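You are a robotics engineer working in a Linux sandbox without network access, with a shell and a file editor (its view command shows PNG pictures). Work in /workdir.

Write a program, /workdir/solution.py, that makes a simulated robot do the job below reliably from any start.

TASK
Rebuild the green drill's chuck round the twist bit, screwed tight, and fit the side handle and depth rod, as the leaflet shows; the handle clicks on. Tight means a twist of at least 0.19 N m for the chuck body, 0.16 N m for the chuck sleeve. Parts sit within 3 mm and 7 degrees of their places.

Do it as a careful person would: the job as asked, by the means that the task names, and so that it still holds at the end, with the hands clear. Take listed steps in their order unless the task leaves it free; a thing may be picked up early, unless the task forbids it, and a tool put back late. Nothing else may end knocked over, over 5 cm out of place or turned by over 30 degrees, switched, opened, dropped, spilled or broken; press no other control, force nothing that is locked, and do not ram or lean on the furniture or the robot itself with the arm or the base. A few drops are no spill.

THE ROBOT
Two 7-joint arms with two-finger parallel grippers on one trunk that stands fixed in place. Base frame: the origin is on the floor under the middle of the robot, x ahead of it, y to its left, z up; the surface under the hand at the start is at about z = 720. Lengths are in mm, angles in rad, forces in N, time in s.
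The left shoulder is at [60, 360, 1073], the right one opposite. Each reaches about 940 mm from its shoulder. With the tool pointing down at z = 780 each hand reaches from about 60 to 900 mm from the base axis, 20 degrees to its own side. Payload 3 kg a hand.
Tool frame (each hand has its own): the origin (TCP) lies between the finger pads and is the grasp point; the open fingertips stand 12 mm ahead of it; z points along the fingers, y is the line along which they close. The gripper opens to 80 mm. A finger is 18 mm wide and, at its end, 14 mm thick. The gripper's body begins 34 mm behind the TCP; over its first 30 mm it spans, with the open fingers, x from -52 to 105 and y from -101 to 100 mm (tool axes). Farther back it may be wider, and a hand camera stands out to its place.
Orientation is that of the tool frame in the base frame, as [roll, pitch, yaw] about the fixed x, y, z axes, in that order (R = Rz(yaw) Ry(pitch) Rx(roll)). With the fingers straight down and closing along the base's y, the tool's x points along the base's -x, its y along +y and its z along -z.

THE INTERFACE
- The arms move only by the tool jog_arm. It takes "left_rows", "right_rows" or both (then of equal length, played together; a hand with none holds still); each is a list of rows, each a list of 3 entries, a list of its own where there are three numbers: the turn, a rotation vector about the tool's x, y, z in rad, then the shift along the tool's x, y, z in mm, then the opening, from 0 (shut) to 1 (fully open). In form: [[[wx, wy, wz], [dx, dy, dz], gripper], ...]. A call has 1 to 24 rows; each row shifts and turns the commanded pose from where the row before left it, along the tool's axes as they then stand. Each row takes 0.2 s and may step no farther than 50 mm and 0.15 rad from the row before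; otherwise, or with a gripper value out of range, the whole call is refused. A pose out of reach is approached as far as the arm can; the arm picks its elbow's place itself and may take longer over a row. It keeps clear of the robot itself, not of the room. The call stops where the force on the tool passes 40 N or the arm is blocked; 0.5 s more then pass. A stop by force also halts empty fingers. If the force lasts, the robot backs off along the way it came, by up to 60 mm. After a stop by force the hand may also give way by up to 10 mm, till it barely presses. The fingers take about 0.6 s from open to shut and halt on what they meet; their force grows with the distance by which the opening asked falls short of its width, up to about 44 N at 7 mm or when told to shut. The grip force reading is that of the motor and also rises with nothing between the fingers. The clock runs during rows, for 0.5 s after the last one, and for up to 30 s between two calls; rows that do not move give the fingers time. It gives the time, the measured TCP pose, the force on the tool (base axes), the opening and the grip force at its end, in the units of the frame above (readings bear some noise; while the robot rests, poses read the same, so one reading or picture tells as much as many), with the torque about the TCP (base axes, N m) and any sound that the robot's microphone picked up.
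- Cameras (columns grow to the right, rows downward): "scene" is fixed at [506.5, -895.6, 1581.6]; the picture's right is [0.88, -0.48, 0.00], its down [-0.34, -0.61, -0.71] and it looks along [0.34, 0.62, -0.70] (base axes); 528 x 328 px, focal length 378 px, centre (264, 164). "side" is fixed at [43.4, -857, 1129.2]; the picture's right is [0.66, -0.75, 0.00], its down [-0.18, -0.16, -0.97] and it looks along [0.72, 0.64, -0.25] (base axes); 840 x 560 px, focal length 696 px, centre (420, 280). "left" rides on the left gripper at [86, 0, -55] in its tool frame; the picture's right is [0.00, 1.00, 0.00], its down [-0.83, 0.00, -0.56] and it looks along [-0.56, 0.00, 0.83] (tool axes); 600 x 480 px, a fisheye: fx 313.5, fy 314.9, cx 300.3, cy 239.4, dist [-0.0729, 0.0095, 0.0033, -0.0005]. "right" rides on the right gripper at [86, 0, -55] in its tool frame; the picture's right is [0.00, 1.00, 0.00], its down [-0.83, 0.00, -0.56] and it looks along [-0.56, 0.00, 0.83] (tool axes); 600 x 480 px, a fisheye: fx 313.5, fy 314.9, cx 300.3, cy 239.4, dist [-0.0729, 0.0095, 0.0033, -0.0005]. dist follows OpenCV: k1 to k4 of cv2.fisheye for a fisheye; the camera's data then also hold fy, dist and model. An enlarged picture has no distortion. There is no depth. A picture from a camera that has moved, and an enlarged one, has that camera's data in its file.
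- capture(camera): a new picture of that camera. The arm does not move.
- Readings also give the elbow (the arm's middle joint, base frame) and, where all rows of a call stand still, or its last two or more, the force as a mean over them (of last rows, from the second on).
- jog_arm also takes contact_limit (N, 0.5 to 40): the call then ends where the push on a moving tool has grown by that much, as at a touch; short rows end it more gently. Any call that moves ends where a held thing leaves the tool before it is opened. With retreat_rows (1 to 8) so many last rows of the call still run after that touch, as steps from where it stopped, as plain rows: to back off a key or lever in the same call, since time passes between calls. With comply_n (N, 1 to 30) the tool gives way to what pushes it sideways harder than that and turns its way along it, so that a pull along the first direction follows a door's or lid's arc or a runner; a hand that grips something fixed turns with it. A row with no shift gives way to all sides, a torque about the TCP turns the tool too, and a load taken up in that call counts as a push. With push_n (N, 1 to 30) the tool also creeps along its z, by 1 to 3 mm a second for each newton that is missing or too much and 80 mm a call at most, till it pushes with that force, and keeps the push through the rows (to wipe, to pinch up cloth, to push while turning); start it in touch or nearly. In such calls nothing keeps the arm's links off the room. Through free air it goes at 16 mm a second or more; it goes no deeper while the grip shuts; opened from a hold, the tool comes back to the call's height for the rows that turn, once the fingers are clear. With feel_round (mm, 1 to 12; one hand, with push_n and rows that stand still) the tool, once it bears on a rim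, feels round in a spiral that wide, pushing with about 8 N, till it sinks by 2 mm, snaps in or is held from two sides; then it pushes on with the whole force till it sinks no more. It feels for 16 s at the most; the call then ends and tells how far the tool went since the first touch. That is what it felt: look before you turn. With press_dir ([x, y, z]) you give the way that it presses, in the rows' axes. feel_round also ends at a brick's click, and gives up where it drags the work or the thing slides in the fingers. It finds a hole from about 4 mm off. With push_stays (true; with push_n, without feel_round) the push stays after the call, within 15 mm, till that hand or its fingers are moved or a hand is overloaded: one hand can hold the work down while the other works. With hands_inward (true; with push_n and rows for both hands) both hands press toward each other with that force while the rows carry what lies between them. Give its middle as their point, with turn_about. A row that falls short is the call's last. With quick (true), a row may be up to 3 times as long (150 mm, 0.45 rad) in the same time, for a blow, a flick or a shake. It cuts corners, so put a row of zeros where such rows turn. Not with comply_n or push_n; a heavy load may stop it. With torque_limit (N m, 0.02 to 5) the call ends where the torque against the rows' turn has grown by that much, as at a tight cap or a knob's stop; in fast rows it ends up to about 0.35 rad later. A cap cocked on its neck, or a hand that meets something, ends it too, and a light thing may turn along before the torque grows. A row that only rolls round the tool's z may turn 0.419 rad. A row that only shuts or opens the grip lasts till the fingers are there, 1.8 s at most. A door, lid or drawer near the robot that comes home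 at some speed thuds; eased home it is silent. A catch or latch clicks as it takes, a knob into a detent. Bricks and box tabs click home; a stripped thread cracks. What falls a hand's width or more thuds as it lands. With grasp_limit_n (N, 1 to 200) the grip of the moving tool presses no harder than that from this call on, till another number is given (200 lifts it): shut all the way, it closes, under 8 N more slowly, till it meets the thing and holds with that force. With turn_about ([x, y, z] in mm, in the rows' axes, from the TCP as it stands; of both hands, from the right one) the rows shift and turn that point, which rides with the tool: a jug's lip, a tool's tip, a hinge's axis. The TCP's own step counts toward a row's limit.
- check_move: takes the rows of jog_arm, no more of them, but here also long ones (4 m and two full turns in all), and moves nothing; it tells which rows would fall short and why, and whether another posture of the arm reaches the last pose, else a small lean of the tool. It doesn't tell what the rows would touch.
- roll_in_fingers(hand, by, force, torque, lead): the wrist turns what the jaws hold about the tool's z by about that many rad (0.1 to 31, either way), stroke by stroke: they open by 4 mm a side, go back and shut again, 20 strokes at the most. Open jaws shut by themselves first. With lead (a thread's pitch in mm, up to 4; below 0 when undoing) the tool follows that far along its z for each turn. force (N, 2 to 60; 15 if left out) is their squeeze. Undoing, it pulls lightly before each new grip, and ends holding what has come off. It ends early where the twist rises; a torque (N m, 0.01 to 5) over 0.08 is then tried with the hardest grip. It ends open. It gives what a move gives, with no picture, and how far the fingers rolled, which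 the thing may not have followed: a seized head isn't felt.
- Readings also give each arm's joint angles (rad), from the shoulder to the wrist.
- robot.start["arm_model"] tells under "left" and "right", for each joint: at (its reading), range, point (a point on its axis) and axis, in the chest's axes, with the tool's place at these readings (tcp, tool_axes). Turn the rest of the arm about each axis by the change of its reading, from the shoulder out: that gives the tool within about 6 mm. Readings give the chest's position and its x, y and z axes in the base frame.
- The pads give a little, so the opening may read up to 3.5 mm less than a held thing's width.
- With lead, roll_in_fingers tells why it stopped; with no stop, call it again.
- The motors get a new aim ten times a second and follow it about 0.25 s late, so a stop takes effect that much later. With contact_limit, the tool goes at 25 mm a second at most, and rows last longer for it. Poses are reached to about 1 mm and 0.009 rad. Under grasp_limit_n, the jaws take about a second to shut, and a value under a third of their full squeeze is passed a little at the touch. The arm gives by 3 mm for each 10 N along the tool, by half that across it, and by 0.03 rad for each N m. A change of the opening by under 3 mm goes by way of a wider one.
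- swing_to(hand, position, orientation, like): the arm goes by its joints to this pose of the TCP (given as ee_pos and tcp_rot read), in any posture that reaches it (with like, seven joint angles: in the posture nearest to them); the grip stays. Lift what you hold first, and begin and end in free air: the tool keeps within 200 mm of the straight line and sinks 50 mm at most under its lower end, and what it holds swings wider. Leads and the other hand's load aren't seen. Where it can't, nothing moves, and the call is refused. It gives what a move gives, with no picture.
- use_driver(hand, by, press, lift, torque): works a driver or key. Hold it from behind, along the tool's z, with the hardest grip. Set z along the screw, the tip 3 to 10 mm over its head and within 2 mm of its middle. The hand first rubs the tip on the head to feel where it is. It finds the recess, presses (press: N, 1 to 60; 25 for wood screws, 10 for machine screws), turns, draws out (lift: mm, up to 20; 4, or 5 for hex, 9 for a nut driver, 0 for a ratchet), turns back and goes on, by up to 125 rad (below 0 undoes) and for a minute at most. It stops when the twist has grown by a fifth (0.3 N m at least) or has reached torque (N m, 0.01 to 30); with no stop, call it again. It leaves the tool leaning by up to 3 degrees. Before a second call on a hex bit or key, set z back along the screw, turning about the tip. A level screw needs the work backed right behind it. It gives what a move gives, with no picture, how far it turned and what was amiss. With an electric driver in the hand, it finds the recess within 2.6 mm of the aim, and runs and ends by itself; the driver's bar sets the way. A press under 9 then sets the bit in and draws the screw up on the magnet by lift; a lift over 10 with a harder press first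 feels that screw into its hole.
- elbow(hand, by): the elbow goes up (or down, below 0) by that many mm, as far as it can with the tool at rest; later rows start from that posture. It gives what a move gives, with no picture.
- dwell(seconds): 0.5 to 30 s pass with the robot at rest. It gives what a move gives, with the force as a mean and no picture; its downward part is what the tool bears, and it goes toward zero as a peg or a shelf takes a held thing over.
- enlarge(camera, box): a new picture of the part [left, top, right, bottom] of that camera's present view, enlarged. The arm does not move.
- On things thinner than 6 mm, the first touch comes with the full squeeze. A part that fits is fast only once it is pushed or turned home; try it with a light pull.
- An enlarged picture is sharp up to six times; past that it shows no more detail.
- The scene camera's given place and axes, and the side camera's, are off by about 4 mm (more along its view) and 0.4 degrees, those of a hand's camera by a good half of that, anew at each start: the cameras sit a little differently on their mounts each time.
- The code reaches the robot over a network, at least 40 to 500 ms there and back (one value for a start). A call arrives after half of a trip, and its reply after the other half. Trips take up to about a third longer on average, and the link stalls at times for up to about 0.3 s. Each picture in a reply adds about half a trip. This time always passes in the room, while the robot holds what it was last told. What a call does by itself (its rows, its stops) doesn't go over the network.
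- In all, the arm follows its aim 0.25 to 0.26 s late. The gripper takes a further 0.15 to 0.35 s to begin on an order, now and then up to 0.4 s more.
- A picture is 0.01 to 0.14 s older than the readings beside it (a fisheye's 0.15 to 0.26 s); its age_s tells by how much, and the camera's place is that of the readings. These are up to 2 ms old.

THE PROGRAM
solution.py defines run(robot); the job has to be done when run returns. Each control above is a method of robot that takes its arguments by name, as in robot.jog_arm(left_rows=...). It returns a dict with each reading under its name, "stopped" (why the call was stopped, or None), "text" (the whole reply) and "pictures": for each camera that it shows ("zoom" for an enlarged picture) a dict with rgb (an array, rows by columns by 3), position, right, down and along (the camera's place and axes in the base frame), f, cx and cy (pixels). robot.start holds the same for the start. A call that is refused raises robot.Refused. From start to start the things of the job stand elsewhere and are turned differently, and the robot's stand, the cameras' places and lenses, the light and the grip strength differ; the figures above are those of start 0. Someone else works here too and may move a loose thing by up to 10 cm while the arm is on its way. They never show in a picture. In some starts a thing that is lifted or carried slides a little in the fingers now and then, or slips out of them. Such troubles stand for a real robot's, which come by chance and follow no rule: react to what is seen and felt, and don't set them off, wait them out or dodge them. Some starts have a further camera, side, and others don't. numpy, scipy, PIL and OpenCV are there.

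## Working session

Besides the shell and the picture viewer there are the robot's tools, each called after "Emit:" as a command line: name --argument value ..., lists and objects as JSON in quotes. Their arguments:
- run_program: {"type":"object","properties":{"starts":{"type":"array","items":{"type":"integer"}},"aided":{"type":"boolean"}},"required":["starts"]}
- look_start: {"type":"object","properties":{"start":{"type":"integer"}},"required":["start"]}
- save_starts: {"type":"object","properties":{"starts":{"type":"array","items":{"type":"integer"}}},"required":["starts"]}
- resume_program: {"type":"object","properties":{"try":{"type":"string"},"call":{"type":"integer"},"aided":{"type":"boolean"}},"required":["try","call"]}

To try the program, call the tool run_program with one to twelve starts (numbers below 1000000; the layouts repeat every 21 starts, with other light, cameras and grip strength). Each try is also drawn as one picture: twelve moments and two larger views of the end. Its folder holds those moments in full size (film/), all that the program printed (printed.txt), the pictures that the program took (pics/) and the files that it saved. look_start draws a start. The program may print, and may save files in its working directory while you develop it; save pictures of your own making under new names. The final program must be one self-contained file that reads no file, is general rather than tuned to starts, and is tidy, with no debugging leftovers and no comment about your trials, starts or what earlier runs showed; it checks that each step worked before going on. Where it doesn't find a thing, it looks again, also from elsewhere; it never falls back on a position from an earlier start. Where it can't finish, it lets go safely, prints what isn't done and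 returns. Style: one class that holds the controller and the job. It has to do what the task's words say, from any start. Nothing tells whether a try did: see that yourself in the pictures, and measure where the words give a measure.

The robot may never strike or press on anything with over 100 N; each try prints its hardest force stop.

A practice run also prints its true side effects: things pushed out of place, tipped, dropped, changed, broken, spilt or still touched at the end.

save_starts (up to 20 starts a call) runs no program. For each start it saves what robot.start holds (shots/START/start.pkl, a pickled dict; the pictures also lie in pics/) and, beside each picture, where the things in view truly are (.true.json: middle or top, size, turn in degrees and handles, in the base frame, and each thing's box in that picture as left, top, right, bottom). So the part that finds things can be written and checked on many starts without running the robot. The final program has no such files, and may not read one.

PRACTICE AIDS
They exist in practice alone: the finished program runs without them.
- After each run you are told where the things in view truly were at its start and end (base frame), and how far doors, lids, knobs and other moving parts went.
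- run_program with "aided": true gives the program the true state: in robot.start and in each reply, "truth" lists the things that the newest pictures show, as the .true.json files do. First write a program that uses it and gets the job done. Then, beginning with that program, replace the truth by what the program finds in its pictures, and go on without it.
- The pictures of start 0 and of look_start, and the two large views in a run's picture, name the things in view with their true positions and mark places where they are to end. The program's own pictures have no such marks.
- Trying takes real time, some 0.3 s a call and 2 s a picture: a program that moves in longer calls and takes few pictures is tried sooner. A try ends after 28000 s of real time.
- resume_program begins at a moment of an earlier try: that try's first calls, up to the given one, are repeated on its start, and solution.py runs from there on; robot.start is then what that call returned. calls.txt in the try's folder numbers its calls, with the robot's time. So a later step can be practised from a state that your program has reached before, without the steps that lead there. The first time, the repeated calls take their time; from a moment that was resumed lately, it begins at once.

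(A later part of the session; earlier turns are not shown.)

```bash
cd /workdir && sed -n 1290,1716p solution.py
```

```text
            for length in range(0, 201, 10):
                shift = length * upright(yaw=yaw)[:3, 0]
                P = shifted(part.pose, shift)
                if distance(P, part.boxes, points) < least:
                    break
                free = min(tree.query(X + shift[:2])[0].min(), 70)
                far = min(np.linalg.norm(X.mean(0) + (shift - self.shoulder(hand))[:2]) for hand in SIDE)
                found[free - max(far, 760) - 0.3 * np.linalg.norm(self.off_lane(P, part)) - 0.05 * length] = shift
        return found[max(found)]

    def fingertip_on(self, part, shift):
        """The hand and the tool's pose with which one fingertip has most room to draw a part by the shift, or None."""
        X, points, found = apply(part.pose, part.skin), self.obstacles(part), {}
        top = X[X[:, 2] > X[:, 2].max() - 1].mean(0)
        touches = [(-45, 0), (-22, 0), (22, 0), (0, 0), (0, -7), (0, 7), (-8, -15), (8, 15)]
        poses = [tips_at(top, yaw, lean) @ pose((along, side, 0))
                 for yaw, (lean, along), side in product(range(0, 360, 15), touches, (-47, 47))]
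        for hand in SIDE:
            path = [shifted(T, share * shift) for T in poses for share in (0, 0.25, 0.5, 1)]
            rooms, spare = np.reshape(self.clearance(hand, path, 80, points), (2, len(poses), -1)).min(2)
            found.update({3 / free + 0.05 / slack + T[2, 2]: (hand, T)
                          for T, free, slack in zip(poses, rooms, spare) if free > 1.2 and slack > 0.02})
        return found[min(found)] if found and shift.any() and not part.depth else None

    def drag(self, part):
        """Draws a part that cannot be gripped into the open, with one fingertip pressed on its top."""
        shift = self.way_out(part)
        hand, T = self.fingertip_on(part, shift) or self.lose(part, part.pose, 'cannot be reached where it lies')
        self.opening[hand] = 80.0
        self.travel(hand, raised(T, 20))
        self.go(hand, raised(T, -7), 1.5, contact_limit=2)
        touched = abs(self.tool(hand) - T)[2, 3] < 4
        if touched:
            self.go(hand, shifted(self.tool(hand), shift), 2, push_n=4, press_dir=(-T[2, :3]).tolist())
        self.lift(hand, 25)
        self.lose(part, shifted(part.pose, shift * touched), 'had to be drawn into the open')

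    @staticmethod
    def rises(part):
        """How far over its grip a hand halts before it takes a part, and how far it then lifts the part."""
        return (14, part.depth + 14) if part.depth else (32, 45)

    def take(self, part, way, end, last_leg):
        """Grips a part; a loose one is measured once more first."""
        hand, grip, rise = way.hand, way.grip, self.rises(part)[0]
        self.opening[hand] = min(grip.width + (14 if grip.rough else 22), 80.0)
        self.travel(hand, raised(way.place @ grip.pose, rise))
        part.pose = way.place
        if not part.depth:
            yaws = (0, -3, 3, -6, 6)[:len(headings(part, part.pose))]
            part.pose, share = self.measure(hand, part.form, way.place, 7, yaws)
            if share < (0.25 if self.troubles else 0.45):
                self.lose(part, way.place, 'is not where it was')
        T = part.pose @ grip.pose
        self.settle(hand, raised(T, rise))
        if lowest(T, hand_boxes(grip.width)[:2]) < TABLE + self.ground(apply(T, (0, 0, 12))) + 1:
            self.go(hand, raised(T, 4), 5, contact_limit=5)
            self.go(hand, raised(T, -2), 0.8, contact_limit=2)
        else:
            self.go(hand, T, 5, contact_limit=5)
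        least = 3 if grip.rough else max(3, grip.width - 4.5)
        if gap(self.tool(hand), T)[0] > 3 or not least < self.grip(hand, 0) < grip.width + 2:
            self.lose(part, part.pose, 'does not come between the fingers')
        hold = pose((inv(self.tool(hand)) @ T)[:3, 3] * (1, 0, 1)) @ inv(grip.pose)
        self.held = Record(hand=hand, part=part, grip=grip, hold=hold, place=end.place, last_leg=last_leg, tries=0)
        self.heard, part.pose, part.depth = '', None, 0

    def open_stops(self, T, rises):
        """Tool poses like T that have room, with the held part over the open table and so much higher."""
        held = self.held
        aside = self.off_lane(T @ held.hold, held.part)
        poses = [shifted(T, aside * (np.linalg.norm(aside) > 55) + by * UP) for by in rises]
        rooms = self.clearance(held.hand, poses, held.grip.width, self.surroundings(held.hand))[0]
        return [T for T, free in zip(poses, rooms) if free > 6]

    def carry(self, T):
        if max(gap(T, self.tool(self.held.hand)) / np.array([1, 2 * DEG])) > 1:
            self.travel(self.held.hand, self.within_reach(self.held.hand, T))

    def hover(self, rise, *landmark):
        """Carries the held part to that height over its place; checks over the open table how it sits in the fingers.

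        A part that was picked up lying is turned upright close to the table."""
        held = self.held
        P = raised(held.place, rise)
        stop = P @ inv(held.hold)
        if held.last_leg:
            if (self.tool(held.hand) @ held.hold)[2, 2] < 0.9:
                for low in self.open_stops(stop, TABLE - P[2, 3] + np.array([25, 60, 100, 150]))[:1]:
                    self.carry(low)
            stop = [*self.open_stops(stop if landmark else self.tool(held.hand), (0, 45, 130)), stop][0]
        self.carry(stop)
        if held.last_leg or held.part.long and not held.grip.rough:
            self.check_hold(*landmark)
        T = held.place @ inv(held.hold)
        if held.last_leg and self.postures(held.hand, [raised(T, 6), raised(T, 18)])[0].min() < 0:
            held.last_leg = False
            raise RuntimeError(f'the {held.part.name} has turned too far in the fingers')
        if held.last_leg:
            self.carry(raised(T, rise))
        return held.hand, T

    def let_go(self, margin, rise):
        """Opens the fingers and takes the hand up; the part stays at its place."""
        held, self.held = self.held, None
        held.part.pose = held.place
        self.grip(held.hand, held.grip.width + margin)
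        self.lift(held.hand, rise)

    def set_down(self):
        """Stands the held part on the table, by touch: it may have slid in the fingers."""
        held = self.held
        hand, T = self.hover(45)
        if not self.go(hand, raised(T, 6), 5, contact_limit=4):
            self.go(hand, raised(T, -6), 0.8, contact_limit=2)
        off = (self.tool(hand) - T)[:3, 3]
        if off[2] > 20:
            raise RuntimeError(f'something lies where the {held.part.name} was to stand')
        held.place = shifted(held.place, off * (1, 1, 0))
        self.let_go(14 if held.grip.rough else 22, 32)
        if held.grip.rough:
            self.lose(held.part, held.place, 'had to be moved into the open')

    def put_aside(self):
        """Sets the held part down at a fresh place."""
        held, part = self.held, self.held.part
        as_held = resting(part.form, (self.tool(held.hand) @ held.hold)[2, :3])
        for rests in (*[[rest] for rest in part.rests], [as_held]):
            end = self.best_end(part, held, self.free_places(part, rests), 14, (2, 45))
            if end:
                held.place, held.last_leg = end.place, False
                return self.set_down()
        raise RuntimeError(f'there is no place to set the {part.name} down')

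    def fetch(self, part, seat, hidden, rise, *landmark):
        """Brings a part to rise over its seat, in which that much of it will be hidden.

        Returns the hand and the tool's pose at the seat."""
        part.seat, held = Record(pose=seat, hidden=hidden, depth=rise - 14), self.held
        if held and held.last_leg and held.tries < 2:
            held.place, held.tries = (self.best_end(part, held, [seat], 10, (6, 18)) or held).place, held.tries + 1
        elif held:
            self.put_aside()
        for _ in range(6):
            if not self.held:
                step, lift, plan = 4 if part.depth else 10, self.rises(part)[1], self.plan(part, seat)
                if plan is None:
                    self.drag(part)
                self.take(part, *plan)
                self.go(self.held.hand, raised(self.tool(self.held.hand), lift), step)
            if self.held.last_leg:
                return self.hover(rise, *landmark)
            self.set_down()
        raise RuntimeError(f'the {part.name} does not come into the right grip')

    # ------------------------------------------------------------ joining

    def height(self):
        """How far the held part is over its place."""
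        held = self.held
        return (self.tool(held.hand) @ held.hold - held.place)[2, 3]

    def confirm(self, enough, trouble):
        """Makes sure that the held part has come down over its place to the height enough; it may have slid."""
        held = self.held
        if self.height() > enough and not held.part.thin:
            self.check_hold()
        if self.height() > enough or np.linalg.norm((self.tool(held.hand) @ held.hold - held.place)[:2, 3]) > 6:
            raise RuntimeError(f'the {held.part.name} {trouble}')

    def insert(self, top, enough, foot=-3, wide=3, force=8):
        """Lowers the held part from the height top over its seat toward foot, feeling round where it meets a rim."""
        hand, T = self.held.hand, self.held.place @ inv(self.held.hold)
        self.settle(hand, raised(T, top), 0.4)
        self.go(hand, raised(T, foot), 2, contact_limit=3)
        if self.height() > enough:
            self.press(hand, force)
        for _ in range(3):
            before = self.height()
            if before > enough:
                self.press(hand, force, feel_round=wide)
            if self.height() > before - 3.5:
                break
        self.confirm(enough, 'does not go in')

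    def stick_in(self, top):
        """Lowers the held rod into its hole. On the rim it is lifted and tried beside, as rubbing would swing it."""
        hand, T = self.held.hand, self.held.place @ inv(self.held.hold)
        for along, across in ((0, 0), (2, 0), (-2, 0), (0, 1.7), (0, -1.7), (4, 0), (-4, 0)):
            aim = shifted(T, along * np.cross(T[:3, 1], UP) + across * T[:3, 1])
            self.settle(hand, raised(aim, top), 0.4)
            self.go(hand, raised(aim, -3), 2, contact_limit=3)
            if self.height() < top - 12:
                self.press(hand, 10)
                break
            self.go(hand, raised(self.tool(hand), 6))
            top = self.height()
        if abs(self.height()) > 10:
            raise RuntimeError('the depth rod does not go in')

    def stroke(self, first, last):
        """The right wrist's yaws at the ends of a stroke, given in degrees from the line from shoulder to chuck."""
        out = self.drill[:2, 3] - self.shoulder('right')[:2]
        return np.arctan2(out[1], out[0]) + first * DEG, np.arctan2(out[1], out[0]) + last * DEG

    def turn(self, hand, grip, by, step, pitch=0.0, **options):
        """Turns the hand round the axis of the part that it would hold with that grip, following a thread."""
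        rows = int(abs(by) / step) + 1
        onward = upright(pitch * by / rows / 2 / np.pi * UP, by / rows)
        return self.jog(hand, [inv(grip.pose) @ onward @ grip.pose] * rows, **options)

    def tighten(self, hand, grip, axis, last, torque):
        """Turns on in ever smaller steps. Tells whether the twist has come up to torque."""
        self.grip(hand, 0)
        twists = [0.0]
        while len(twists) < 30 and wrist_yaw(hand, self.tool(hand)) > last:
            turn = np.clip((torque - twists[-1]) / 2.5, 0.015, 0.06)
            self.jog(hand, [inv(grip.pose) @ upright(yaw=-turn) @ grip.pose, pose(), pose()])
            lever = (self.tool(hand)[:3, 3] - axis) / 1000
            twists.append(abs(self.state[hand + '_moment'][2] + np.cross(lever, self.state[hand + '_ft_force'])[2]))
            if min(twists[-2:]) > torque or min(twists[-8:]) > 0.8 * torque:
                return True
            if len(twists) > 6 and max(twists[-3:]) < 0.25 * torque:
                break
        return False

    def screw(self, part, seat, pitch, stroke, step, torque):
        """Screws a part that stands on its thread down to the height seat, stroke by stroke, and tightens it."""
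        hand, grip, axis = 'right', part.grips[0], part.pose[:3, 3].copy()
        first, last = stroke
        self.opening[hand] = grip.width + 18
        self.travel(hand, self.within_reach(hand, upright(axis + 30 * UP, first) @ grip.pose))
        self.go(hand, upright(axis, first) @ grip.pose, 5, contact_limit=5)
        for _ in range(int(1.6 * (axis[2] - seat) / pitch * 2 * np.pi / (first - last)) + 4):
            self.settle(hand, upright(axis, first) @ grip.pose, 0.8)
            self.grip(hand, 0, 26)
            stopped = self.turn(hand, grip, last - first, step, pitch, torque_limit=0.5 * torque)
            axis[2] = max(seat, axis[2] - (first - wrist_yaw(hand, self.tool(hand))) * pitch / 2 / np.pi)
            part.pose = upright(axis)
            if stopped and self.tighten(hand, grip, axis, last - 5 * DEG, torque):
                self.grip(hand, grip.width + 18)
                self.lift(hand, 35)
                part.pose = upright((*axis[:2], seat))
                return
            self.grip(hand, grip.width + 12)
            self.turn(hand, grip, first - wrist_yaw(hand, self.tool(hand)), step)
        raise RuntimeError(f'the {part.name} does not come tight')

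    def sits(self, hand, part):
        """Tells whether pictures show a part in its seat, neither higher nor lower, and notes how it is turned."""
        P, form = part.pose, sunk(part.form, part.seat.hidden)
        X = apply(P, part.skin[part.skin[:, 2] > form.floor])
        starts = [P @ upright(2.5 * UP, a * DEG) for a in ([0] if part.round else range(-3, 4))]
        for _ in range(3):
            views = self.zoom(hand, X, 8)
            seen = search(views, form, starts, 0.5, 1.5 * views[0].camera[:3, 0], 4.5 * UP)
            about = upright(P[:3, 3], yaw_of(views[0].camera))
            seen, share = fit(views, form, seen, (1, 0.03, 3, 0.005, 0.005, 0.02), about)
            if share > 0.45 and abs(seen[2, 3] - P[2, 3]) < 2.5:
                part.pose = upright(P[:3, 3], yaw_of(seen))
                return True
            self.lift(hand, 15)
        return False

    def leave(self, margin, rise):
        """Lets go of the held part and checks that it stays in its seat."""
        hand, part, self.heard = self.held.hand, self.held.part, ''
        self.let_go(margin, rise)
        if not self.sits(hand, part) or 'thud' in self.heard:
            self.lose(part, part.pose, 'does not stay in its place')

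    # ------------------------------------------------------------ the steps

    def rake_sleeve(self, sleeve, rod):
        """If no finger can get at the sleeve, draws it out with the rod set into its hole, and puts the rod back."""
        if not self.ways(sleeve, [sleeve.pose], 22, (0, 45), sleeve.grips):
            shift = self.way_out(sleeve)
            onward = shift / max(1, np.linalg.norm(shift))
            hook = pose(raised(sleeve.pose, 29)[:3, 3], 13 * DEG * np.cross(UP, onward)) @ pose((0, 0, -7))
            if not self.fingertip_on(sleeve, shift) and (self.held or self.plan(rod, hook)):
                hand, T = self.fetch(rod, hook, 0, 45)
                self.settle(hand, raised(T, 22), 1)
                if self.go(hand, T, 3, contact_limit=4) and gap(self.tool(hand), T)[0] > 7:
                    raise RuntimeError('the depth rod does not go into the chuck sleeve')
                self.go(hand, shifted(T, shift), 6)
                sleeve.pose = shifted(sleeve.pose, shift - 6 * onward)
                self.lift(hand, 30)
        if self.held:
            self.fetch(rod, rod.hole.pose, rod.hole.hidden, 45, RACK, self.rack)
            self.insert(34, 5, force=3)
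            self.leave(16, 20)
            rod.depth = rod.hole.depth
            self.lose(sleeve, sleeve.pose, 'had to be raked into the open')
        rod.seat = None

    def square(self, hand, seat):
        """Turns the held handle, whose ring is on the collar, to the heading of its seat."""
        P = self.tool(hand) @ self.held.hold
        views = self.zoom(hand, apply(P, self.handle.skin), 9)
        P = search(views, HANDLE, [P @ upright(yaw=a * DEG) for a in range(-7, 8)], 0.7, 2 * UP)
        P, share = fit(views, HANDLE, P, (0.5, 0.5, 2, 0.03, 0.03, 0.03), P)
        off = wrap(yaw_of(seat) - yaw_of(P))
        if share > 0.6 and abs(off) > DEG:
            self.go(hand, turned(self.tool(hand), seat[:3, 3], off * UP), contact_limit=10)

    def fit_handle(self, handle):
        seat = self.drill @ pose((0, 0, -21.6))
        hand, _ = self.fetch(handle, seat, 0, 52)
        self.heard = ''
        self.insert(26, 12, foot=6, force=5)
        if 'snap' not in self.heard:
            self.square(hand, seat)
        for force in (10, 15, 30):
            if 'snap' not in self.heard:
                self.press(hand, force)
        self.confirm(2.5, 'does not click on')
        self.leave(20, 45)

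    def set_body(self, body):
        self.fetch(body, upright(self.drill[:3, 3] + 9.3 * UP), 0, 23)
        self.insert(12, 4.4)
        self.leave(18, 30)

    def screw_body(self, body):
        self.screw(body, self.drill[2, 3] + 4.2, 1.27, self.stroke(185, -88), 0.3, 0.3)
        seen, share = self.measure('right', FACE, body.pose, 1.5, range(0, 120, 4), height=0.7)
        if share < 0.6:
            raise RuntimeError('the chuck body does not sit in its place')
        body.pose = seen

    def fit_jaw(self, jaw):
        number = [other is jaw for other in self.jaws].index(True)
        slot = self.body.pose @ upright(yaw=number * 120 * DEG) @ pose((SLOT, 0, BODY_TOP - SLOT_DEPTH))
        self.fetch(jaw, slot, SLOT_DEPTH, 42)
        self.insert(19, 8, foot=0, wide=2)
        self.leave(9, 25)

    def fit_bit(self, bit):
        hand, _ = self.fetch(bit, raised(self.body.pose, BODY_TOP - SLOT_DEPTH), 33, 46, BODY, self.body.pose)
        self.insert(36, 5)
        self.press(hand, 10)
        self.leave(16, 20)

    def set_sleeve(self, sleeve):
        hand, T = self.fetch(sleeve, raised(self.body.pose, 16), 0, 104)
        self.settle(hand, raised(T, 100), 1)
        self.go(hand, raised(T, 40), 5, contact_limit=5)
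        self.insert(38, 4)
        self.leave(18, 30)

    def screw_sleeve(self, sleeve):
        self.screw(sleeve, self.body.pose[2, 3] + 11.5, 1.5, self.stroke(192, 117), 0.14, 0.26)
        if not self.sits('right', sleeve):
            raise RuntimeError('the chuck sleeve does not sit in its place')

    def fit_rod(self, rod):
        self.fetch(rod, self.handle.pose @ pose((LUG, 0, RING_TOP - 30)), 29, 45, SLEEVE, self.sleeve.pose)
        self.stick_in(34)
        self.leave(16, 20)

    def back_off(self):
        """Takes the hands up till they are clear; empty ones open first. A stretched or wound-up arm swings home."""
        for hand in SIDE:
            if not self.held and gap(self.tool(hand), HOME[hand])[0] > 15:
                self.grip(hand, self.width(hand) + 10)
            for _ in range(8):
                if self.clearance(hand, [self.tool(hand)], self.width(hand), self.obstacles())[0][0] > LEAST_ROOM + 2:
                    break
                self.go(hand, raised(self.tool(hand), 15), 5, contact_limit=15)
            T, (elbow, twist, bend) = self.tool(hand), self.state[hand + '_joint angles'][3:6]
            if elbow < 0.5 or abs(twist) > 2.3 or bend < -0.5:
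                straighter = (bend < 0) * swing(T[:3, 2], apply(T, WRIST) - self.state[hand + '_elbow']) / 2
                self.go(hand, shifted(turned(T, T[:3, 3], straighter), (-80, 0, 80)), contact_limit=15)
                self.unwind(hand)

    def recover(self, part):
        """Finds a lost part. Tells whether it has dropped into its seat and needs no push."""
        self.locate(part)
        far = gap(part.pose, part.seat.pose)[0] if part.seat else np.inf
        if far > 2.5 or part.pose[2, 2] < np.cos(4 * DEG) or part is self.handle:
            return False
        part.pose, part.depth = part.seat.pose, 0
        return True

    def attempt(self, step, *parts):
        """Does a step, with fresh tries after a trouble. Returns what went wrong last, if it stays undone."""
        self.troubles = []
        for _ in range(16):
            try:
                if self.troubles:
                    self.back_off()
                if not any(part.pose is None and not self.held and self.recover(part) for part in parts):
                    step(*parts)
                return None
            except (RuntimeError, ValueError, self.robot.Refused) as error:
                trouble = str(error)
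                print(f'Trouble: {trouble}.')
                self.troubles.append(trouble)
                if 'slipped' not in trouble and self.troubles.count(trouble) == 5:
                    break
        return trouble

    def finish(self):
        """Sets down what is still held, and takes both hands home."""
        if self.held:
            self.put_aside()
        for hand in SIDE:
            self.park(hand)

    def run(self):
        rake = (self.rake_sleeve, self.sleeve, self.rod)
        left = [rake, (self.fit_handle, self.handle), (self.set_body, self.body), (self.screw_body, self.body),
                *[(self.fit_jaw, jaw) for jaw in self.jaws], (self.fit_bit, self.bit), rake,
                (self.set_sleeve, self.sleeve), (self.screw_sleeve, self.sleeve), (self.fit_rod, self.rod)]
        trouble = self.attempt(self.survey)
        while left and not trouble:
            trouble = self.attempt(*left[0])
            left = left if trouble else left[1:]
        self.attempt(self.finish)
        if trouble:
            print(f"Not fitted: {', '.join(dict.fromkeys(part.name for _, part, *_ in left))}; {trouble}.")
        else:
            print('The chuck is rebuilt and tight; the side handle and the depth rod are on.')


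def run(robot):
    Job(robot).run()
```

Emit:
run_program --starts '[212,213,214,215,216,217,218,219,220,221]'

```text
start 212: the program ran to its end; ended at 1047 s after 525 calls; force stops 0; side effects: none; picture: runs/046_start212/film.png
truly, at the start (base frame, mm): chuck jaw middle [775.0, 181.0, 761.0], turned -90.0 degrees; chuck jaw middle [775.0, 131.0, 761.0], turned -90.0 degrees; chuck jaw middle [775.0, 81.0, 761.0], turned -90.0 degrees; lacing twist bit middle [825.0, 130.0, 772.0], turned -90.0 degrees; depth rod middle [825.0, 70.0, 787.0], turned -90.0 degrees; side handle middle [656.0, -32.0, 735.0], turned -60.0 degrees; chuck body middle [663.0, -268.0, 736.0], turned 67.0 degrees; chuck sleeve middle [787.0, -377.0, 738.0], turned -50.0 degrees; spare burr middle [825.0, 190.0, 756.0], turned -90.0 degrees
truly, at the end (base frame, mm): chuck jaw middle [784.0, -122.0, 978.0], turned 67.0 degrees; chuck jaw middle [772.0, -131.0, 978.0], turned -173.0 degrees; chuck jaw middle [785.0, -136.0, 978.0], turned -54.0 degrees; lacing twist bit middle [780.0, -129.0, 1009.0], turned -64.0 degrees; depth rod middle [781.0, -170.0, 969.0], turned -25.0 degrees; side handle middle [779.0, -85.0, 933.0], turned -89.0 degrees; chuck body middle [780.0, -130.0, 961.0], turned 67.0 degrees; chuck sleeve middle [780.0, -130.0, 973.0], turned -106.0 degrees
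Trouble: the chuck jaw slipped out of the fingers.
Trouble: the chuck jaw slipped out of the fingers.
Trouble: the chuck jaw slipped out of the fingers.
Trouble: the chuck sleeve slipped out of the fingers.
The chuck is rebuilt and tight; the side handle and the depth rod are on.

start 213: the program ran to its end; ended at 1056 s after 506 calls; force stops 0; side effects: none; picture: runs/046_start213/film.png
truly, at the start (base frame, mm): chuck jaw middle [775.0, 181.0, 761.0], turned -90.0 degrees; chuck jaw middle [775.0, 131.0, 761.0], turned -90.0 degrees; chuck jaw middle [775.0, 81.0, 761.0], turned -90.0 degrees; lacing twist bit middle [825.0, 130.0, 772.0], turned -90.0 degrees; depth rod middle [825.0, 70.0, 787.0], turned -90.0 degrees; side handle middle [669.0, 132.0, 735.0], turned 122.0 degrees; chuck body middle [656.0, -159.0, 736.0], turned -32.0 degrees; chuck sleeve middle [650.0, -300.0, 738.0], turned -43.0 degrees
truly, at the end (base frame, mm): chuck jaw middle [780.0, -121.0, 978.0], turned 93.0 degrees; chuck jaw middle [773.0, -134.0, 978.0], turned -147.0 degrees; chuck jaw middle [787.0, -134.0, 978.0], turned -28.0 degrees; lacing twist bit middle [780.0, -130.0, 1009.0], turned 140.0 degrees; depth rod middle [781.0, -169.0, 969.0], turned -28.0 degrees; side handle middle [779.0, -85.0, 933.0], turned -89.0 degrees; chuck body middle [780.0, -130.0, 961.0], turned -27.0 degrees; chuck sleeve middle [780.0, -130.0, 974.0], turned -40.0 degrees
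Trouble: the side handle slipped out of the fingers.
Trouble: the chuck jaw slipped out of the fingers.
Trouble: the twist bit slipped out of the fingers.
The chuck is rebuilt and tight; the side handle and the depth rod are on.

start 214: the program ran to its end; ended at 1122 s after 554 calls; force stops 0; side effects: none; picture: runs/046_start214/film.png
truly, at the start (base frame, mm): chuck jaw middle [775.0, 231.0, 761.0], turned -90.0 degrees; chuck jaw middle [775.0, 181.0, 761.0], turned -90.0 degrees; chuck jaw middle [775.0, 131.0, 761.0], turned -90.0 degrees; lacing twist bit middle [825.0, 180.0, 772.0], turned -90.0 degrees; depth rod middle [825.0, 120.0, 787.0], turned -90.0 degrees; side handle middle [647.0, -77.0, 735.0], turned -56.0 degrees; chuck body middle [797.0, -317.0, 736.0], turned 0.0 degrees; chuck sleeve middle [882.0, -126.0, 738.0], turned 10.0 degrees; spare burr middle [825.0, 240.0, 756.0], turned -90.0 degrees
truly, at the end (base frame, mm): chuck jaw middle [779.0, -72.0, 978.0], turned 97.0 degrees; chuck jaw middle [773.0, -85.0, 978.0], turned -143.0 degrees; chuck jaw middle [788.0, -84.0, 978.0], turned -23.0 degrees; lacing twist bit middle [780.0, -80.0, 1009.0], turned -28.0 degrees; depth rod middle [781.0, -120.0, 969.0], turned -17.0 degrees; side handle middle [779.0, -35.0, 933.0], turned -88.0 degrees; chuck body middle [780.0, -80.0, 961.0], turned -23.0 degrees; chuck sleeve middle [780.0, -80.0, 973.0], turned -21.0 degrees
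Trouble: the chuck sleeve had to be raked into the open.
Trouble: the side handle slipped out of the fingers.
Trouble: the chuck body slipped out of the fingers.
Trouble: the chuck sleeve slipped out of the fingers.
The chuck is rebuilt and tight; the side handle and the depth rod are on.

start 215: the program ran to its end; ended at 862 s after 447 calls; force stops 0; side effects: none; picture: runs/046_start215/film.png
truly, at the start (base frame, mm): chuck jaw middle [775.0, 181.0, 761.0], turned -90.0 degrees; chuck jaw middle [775.0, 131.0, 761.0], turned -90.0 degrees; chuck jaw middle [775.0, 81.0, 761.0], turned -90.0 degrees; lacing twist bit middle [825.0, 130.0, 772.0], turned -90.0 degrees; depth rod middle [825.0, 70.0, 787.0], turned -90.0 degrees; side handle middle [696.0, 10.0, 735.0], turned 3.0 degrees; chuck body middle [698.0, -118.0, 736.0], turned -122.0 degrees; chuck sleeve middle [705.0, -438.0, 738.0], turned 64.0 degrees; spare burr middle [825.0, 190.0, 756.0], turned -90.0 degrees
truly, at the end (base frame, mm): chuck jaw middle [788.0, -128.0, 978.0], turned 13.0 degrees; chuck jaw middle [775.0, -124.0, 978.0], turned 133.0 degrees; chuck jaw middle [777.0, -138.0, 978.0], turned -107.0 degrees; lacing twist bit middle [780.0, -130.0, 1009.0], turned -29.0 degrees; depth rod middle [780.0, -170.0, 969.0], turned -30.0 degrees; side handle middle [780.0, -85.0, 933.0], turned -90.0 degrees; chuck body middle [780.0, -130.0, 961.0], turned -107.0 degrees; chuck sleeve middle [780.0, -130.0, 974.0], turned -127.0 degrees
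Trouble: the side handle does not go in.
The chuck is rebuilt and tight; the side handle and the depth rod are on.

start 216: the program ran to its end; ended at 799 s after 413 calls; force stops 0; side effects: none; picture: runs/046_start216/film.png
truly, at the start (base frame, mm): chuck jaw middle [775.0, 181.0, 761.0], turned -90.0 degrees; chuck jaw middle [775.0, 131.0, 761.0], turned -90.0 degrees; chuck jaw middle [775.0, 81.0, 761.0], turned -90.0 degrees; lacing twist bit middle [825.0, 130.0, 772.0], turned -90.0 degrees; depth rod middle [825.0, 70.0, 787.0], turned -90.0 degrees; side handle middle [666.0, 61.0, 735.0], turned 60.0 degrees; chuck body middle [847.0, -344.0, 736.0], turned -97.0 degrees; chuck sleeve middle [634.0, -140.0, 738.0], turned -134.0 degrees
truly, at the end (base frame, mm): chuck jaw middle [788.0, -131.0, 978.0], turned -2.0 degrees; chuck jaw middle [777.0, -122.0, 978.0], turned 115.0 degrees; chuck jaw middle [776.0, -136.0, 978.0], turned -125.0 degrees; lacing twist bit middle [780.0, -129.0, 1009.0], turned -65.0 degrees; depth rod middle [781.0, -169.0, 969.0], turned -30.0 degrees; side handle middle [780.0, -85.0, 933.0], turned -89.0 degrees; chuck body middle [780.0, -130.0, 961.0], turned -5.0 degrees; chuck sleeve middle [780.0, -130.0, 973.0], turned -129.0 degrees
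The chuck is rebuilt and tight; the side handle and the depth rod are on.

start 217: the program ran to its end; ended at 784 s after 425 calls; force stops 0; side effects: none; picture: runs/046_start217/film.png
truly, at the start (base frame, mm): chuck jaw middle [775.0, 281.0, 761.0], turned -90.0 degrees; chuck jaw middle [775.0, 231.0, 761.0], turned -90.0 degrees; chuck jaw middle [775.0, 181.0, 761.0], turned -90.0 degrees; lacing twist bit middle [825.0, 230.0, 772.0], turned -90.0 degrees; depth rod middle [825.0, 170.0, 787.0], turned -90.0 degrees; side handle middle [710.0, 183.0, 735.0], turned -86.0 degrees; chuck body middle [782.0, -369.0, 736.0], turned -106.0 degrees; chuck sleeve middle [666.0, -340.0, 738.0], turned 73.0 degrees
truly, at the end (base frame, mm): chuck jaw middle [787.0, -26.0, 978.0], turned 29.0 degrees; chuck jaw middle [773.0, -26.0, 978.0], turned 149.0 degrees; chuck jaw middle [780.0, -38.0, 978.0], turned -91.0 degrees; lacing twist bit middle [780.0, -30.0, 1009.0], turned -31.0 degrees; depth rod middle [781.0, -70.0, 969.0], turned -9.0 degrees; side handle middle [779.0, 15.0, 933.0], turned -89.0 degrees; chuck body middle [780.0, -30.0, 961.0], turned -91.0 degrees; chuck sleeve middle [780.0, -30.0, 973.0], turned 51.0 degrees
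Trouble: the chuck body slipped out of the fingers.
The chuck is rebuilt and tight; the side handle and the depth rod are on.

start 218: the program ran to its end; ended at 1140 s after 577 calls; force stops 0; side effects: none; picture: runs/046_start218/film.png
truly, at the start (base frame, mm): chuck jaw middle [775.0, 281.0, 761.0], turned -90.0 degrees; chuck jaw middle [775.0, 231.0, 761.0], turned -90.0 degrees; chuck jaw middle [775.0, 181.0, 761.0], turned -90.0 degrees; lacing twist bit middle [825.0, 230.0, 772.0], turned -90.0 degrees; depth rod middle [825.0, 170.0, 787.0], turned -90.0 degrees; side handle middle [678.0, 209.0, 735.0], turned 63.0 degrees; chuck body middle [823.0, -383.0, 736.0], turned -3.0 degrees; chuck sleeve middle [698.0, 24.0, 738.0], turned -74.0 degrees
truly, at the end (base frame, mm): chuck jaw middle [788.0, -30.0, 978.0], turned 0.0 degrees; chuck jaw middle [776.0, -22.0, 978.0], turned 120.0 degrees; chuck jaw middle [776.0, -37.0, 978.0], turned -120.0 degrees; lacing twist bit middle [780.0, -30.0, 1009.0], turned -30.0 degrees; depth rod middle [781.0, -70.0, 969.0], turned -7.0 degrees; side handle middle [779.0, 15.0, 933.0], turned -89.0 degrees; chuck body middle [780.0, -30.0, 961.0], turned 0.0 degrees; chuck sleeve middle [780.0, -30.0, 974.0], turned 62.0 degrees
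Trouble: the side handle does not go in.
Trouble: the side handle does not go in.
Trouble: the chuck jaw slipped out of the fingers.
Trouble: the chuck jaw slipped out of the fingers.
Trouble: the chuck jaw slipped out of the fingers.
Trouble: the chuck jaw slipped out of the fingers.
Trouble: the chuck jaw slipped out of the fingers.
The chuck is rebuilt and tight; the side handle and the depth rod are on.

start 219: the program ran to its end; ended at 767 s after 381 calls; force stops 0; side effects: none; picture: runs/046_start219/film.png
truly, at the start (base frame, mm): chuck jaw middle [775.0, 281.0, 761.0], turned -90.0 degrees; chuck jaw middle [775.0, 231.0, 761.0], turned -90.0 degrees; chuck jaw middle [775.0, 181.0, 761.0], turned -90.0 degrees; lacing twist bit middle [825.0, 230.0, 772.0], turned -90.0 degrees; depth rod middle [825.0, 170.0, 787.0], turned -90.0 degrees; side handle middle [633.0, 77.0, 735.0], turned 51.0 degrees; chuck body middle [702.0, -247.0, 736.0], turned 17.0 degrees; chuck sleeve middle [637.0, -434.0, 738.0], turned 91.0 degrees
truly, at the end (base frame, mm): chuck jaw middle [788.0, -27.0, 978.0], turned 19.0 degrees; chuck jaw middle [773.0, -25.0, 978.0], turned 140.0 degrees; chuck jaw middle [779.0, -38.0, 978.0], turned -100.0 degrees; lacing twist bit middle [780.0, -30.0, 1009.0], turned -40.0 degrees; depth rod middle [780.0, -70.0, 969.0], turned -11.0 degrees; side handle middle [781.0, 15.0, 933.0], turned -91.0 degrees; chuck body middle [780.0, -30.0, 961.0], turned 21.0 degrees; chuck sleeve middle [780.0, -30.0, 973.0], turned -38.0 degrees
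The chuck is rebuilt and tight; the side handle and the depth rod are on.

start 220: the program ran to its end; ended at 1252 s after 571 calls; force stops 0; side effects: none; picture: runs/046_start220/film.png
truly, at the start (base frame, mm): chuck jaw middle [775.0, 181.0, 761.0], turned -90.0 degrees; chuck jaw middle [775.0, 131.0, 761.0], turned -90.0 degrees; chuck jaw middle [775.0, 81.0, 761.0], turned -90.0 degrees; lacing twist bit middle [825.0, 130.0, 772.0], turned -90.0 degrees; depth rod middle [825.0, 70.0, 787.0], turned -90.0 degrees; side handle middle [665.0, -21.0, 735.0], turned -88.0 degrees; chuck body middle [709.0, -385.0, 736.0], turned -148.0 degrees; chuck sleeve middle [679.0, -171.0, 738.0], turned -172.0 degrees; spare burr middle [825.0, 190.0, 756.0], turned -90.0 degrees
truly, at the end (base frame, mm): chuck jaw middle [784.0, -123.0, 978.0], turned 64.0 degrees; chuck jaw middle [772.0, -130.0, 978.0], turned -177.0 degrees; chuck jaw middle [785.0, -137.0, 978.0], turned -57.0 degrees; lacing twist bit middle [780.0, -130.0, 1009.0], turned -70.0 degrees; depth rod middle [779.0, -170.0, 969.0], turned -171.0 degrees; side handle middle [780.0, -85.0, 933.0], turned -90.0 degrees; chuck body middle [780.0, -130.0, 961.0], turned -177.0 degrees; chuck sleeve middle [780.0, -130.0, 973.0], turned 142.0 degrees
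Trouble: the chuck body slipped out of the fingers.
Trouble: the chuck body slipped out of the fingers.
Trouble: the chuck jaw slipped out of the fingers.
Trouble: the chuck sleeve slipped out of the fingers.
Trouble: the depth rod slipped out of the fingers.
Trouble: the depth rod had to be moved into the open.
Trouble: the depth rod slipped out of the fingers.
The chuck is rebuilt and tight; the side handle and the depth rod are on.

start 221: the program ran to its end; ended at 807 s after 409 calls; force stops 0; side effects: none; picture: runs/046_start221/film.png
truly, at the start (base frame, mm): chuck jaw middle [775.0, 181.0, 761.0], turned -90.0 degrees; chuck jaw middle [775.0, 131.0, 761.0], turned -90.0 degrees; chuck jaw middle [775.0, 81.0, 761.0], turned -90.0 degrees; lacing twist bit middle [825.0, 130.0, 772.0], turned -90.0 degrees; depth rod middle [825.0, 70.0, 787.0], turned -90.0 degrees; side handle middle [686.0, 201.0, 735.0], turned 80.0 degrees; chuck body middle [625.0, -142.0, 736.0], turned 52.0 degrees; chuck sleeve middle [701.0, -424.0, 738.0], turned -42.0 degrees; spare burr middle [825.0, 190.0, 756.0], turned -90.0 degrees
truly, at the end (base frame, mm): chuck jaw middle [785.0, -123.0, 978.0], turned 52.0 degrees; chuck jaw middle [772.0, -129.0, 978.0], turned 172.0 degrees; chuck jaw middle [783.0, -137.0, 978.0], turned -69.0 degrees; lacing twist bit middle [780.0, -130.0, 1009.0], turned -48.0 degrees; depth rod middle [780.0, -170.0, 969.0], turned -30.0 degrees; side handle middle [780.0, -85.0, 933.0], turned -89.0 degrees; chuck body middle [780.0, -130.0, 961.0], turned 52.0 degrees; chuck sleeve middle [780.0, -130.0, 973.0], turned 140.0 degrees
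The chuck is rebuilt and tight; the side handle and the depth rod are on.
```

View /workdir/runs/046_start218/film.png

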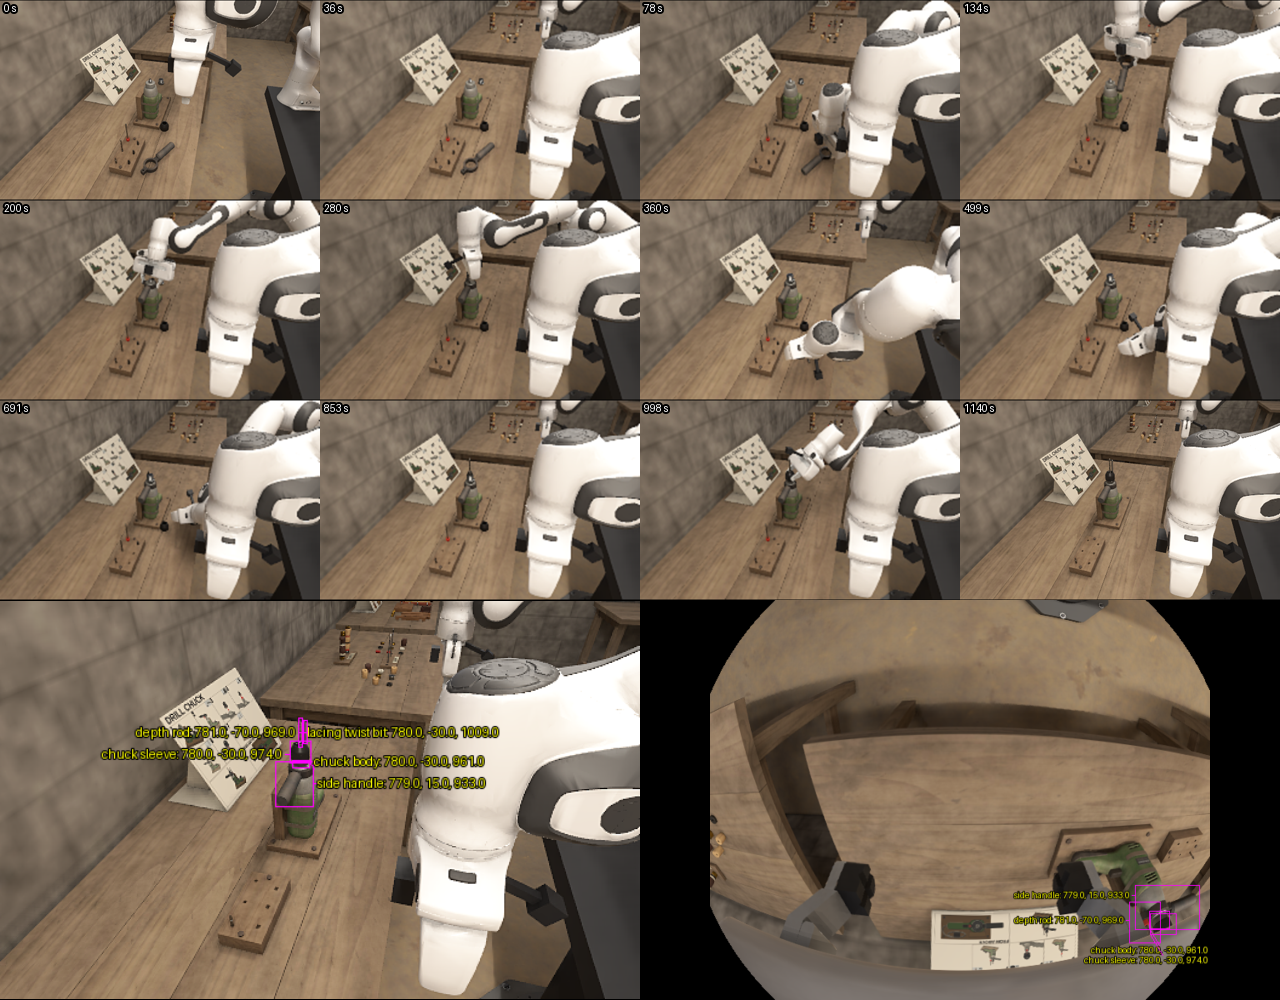

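```bash
cd /workdir; ls runs/046_start218; cat runs/046_start218/printed.txt; sed -n 25,95p runs/046_start218/calls.txt | cut -c1-260; echo; sed -n 25,80p runs/046_start215/calls.txt | cut -c1-260
```

```text
calls.txt
film
film.png
pics
printed.txt
solution.py
Trouble: the side handle does not go in.
Trouble: the side handle does not go in.
Trouble: the chuck jaw slipped out of the fingers.
Trouble: the chuck jaw slipped out of the fingers.
Trouble: the chuck jaw slipped out of the fingers.
Trouble: the chuck jaw slipped out of the fingers.
Trouble: the chuck jaw slipped out of the fingers.
The chuck is rebuilt and tight; the side handle and the depth rod are on.
25 24.6 s jog_arm
26 28.7 s jog_arm
27 29.7 s dwell
28 29.8 s enlarge
29 36.4 s jog_arm
30 41.7 s jog_arm
31 42.8 s dwell
32 42.8 s enlarge
33 42.9 s enlarge
34 43.8 s jog_arm
35 44.6 s jog_arm
36 45.3 s jog_arm
37 47.3 s jog_arm
38 49.3 s jog_arm
39 50.9 s jog_arm
40 56.4 s jog_arm
41 59.1 s jog_arm
42 60.2 s dwell
43 60.2 s enlarge
44 60.3 s enlarge
45 63.2 s jog_arm
46 65.7 s jog_arm
47 66.9 s jog_arm
48 68.2 s jog_arm
49 71.7 s jog_arm
50 73.2 s swing_to
51 78.3 s jog_arm
52 79.4 s dwell
53 79.4 s enlarge
54 79.5 s enlarge
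55 80.4 s jog_arm
56 81.2 s jog_arm
57 81.9 s jog_arm
58 82.7 s jog_arm
59 83.4 s jog_arm
60 85.4 s jog_arm
61 87.0 s jog_arm
62 88.7 s jog_arm
63 90.0 s jog_arm
64 91.0 s dwell
65 91.1 s enlarge
66 91.2 s enlarge
67 96.0 s jog_arm
68 98.2 s jog_arm
69 99.3 s jog_arm
70 100.7 s jog_arm
71 105.4 s jog_arm
72 122.6 s jog_arm
73 123.7 s dwell
74 123.7 s enlarge
75 123.8 s enlarge
76 126.6 s jog_arm
77 127.3 s jog_arm
78 128.7 s jog_arm
79 133.8 s jog_arm
80 136.6 s swing_to
81 138.5 s jog_arm
82 139.6 s dwell
83 139.6 s enlarge
84 139.7 s enlarge
85 146.1 s jog_arm
86 148.0 s jog_arm
87 149.2 s jog_arm
88 150.5 s jog_arm
89 158.6 s jog_arm
90 164.0 s jog_arm
91 165.0 s dwell
92 165.1 s enlarge
93 165.2 s enlarge
94 167.7 s jog_arm
95 168.9 s jog_arm

25 22.8 s enlarge
26 26.9 s jog_arm
27 30.8 s jog_arm
28 31.9 s dwell
29 32.0 s enlarge
30 40.2 s jog_arm
31 45.7 s jog_arm
32 46.9 s jog_arm
33 48.0 s dwell
34 48.1 s enlarge
35 48.4 s enlarge
36 49.3 s jog_arm
37 51.4 s jog_arm
38 53.1 s jog_arm
39 54.7 s jog_arm
40 56.5 s jog_arm
41 57.6 s dwell
42 57.7 s enlarge
43 57.9 s enlarge
44 64.1 s jog_arm
45 66.3 s jog_arm
46 68.1 s jog_arm
47 69.0 s jog_arm
48 69.8 s jog_arm
49 70.6 s jog_arm
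50 71.4 s jog_arm
51 72.7 s jog_arm
52 74.1 s jog_arm
53 78.2 s jog_arm
54 81.8 s jog_arm
55 83.0 s dwell
56 83.1 s enlarge
57 83.3 s enlarge
58 85.1 s jog_arm
59 86.3 s jog_arm
60 87.5 s jog_arm
61 89.3 s jog_arm
62 90.5 s dwell
63 90.6 s enlarge
64 90.8 s enlarge
65 93.5 s jog_arm
66 95.1 s jog_arm
67 95.9 s jog_arm
68 96.7 s jog_arm
69 99.3 s jog_arm
70 100.5 s dwell
71 100.6 s enlarge
72 100.8 s enlarge
73 102.4 s jog_arm
74 103.8 s jog_arm
75 105.7 s jog_arm
76 107.5 s jog_arm
77 108.6 s dwell
78 108.8 s enlarge
79 108.9 s enlarge
80 119.3 s jog_arm
```

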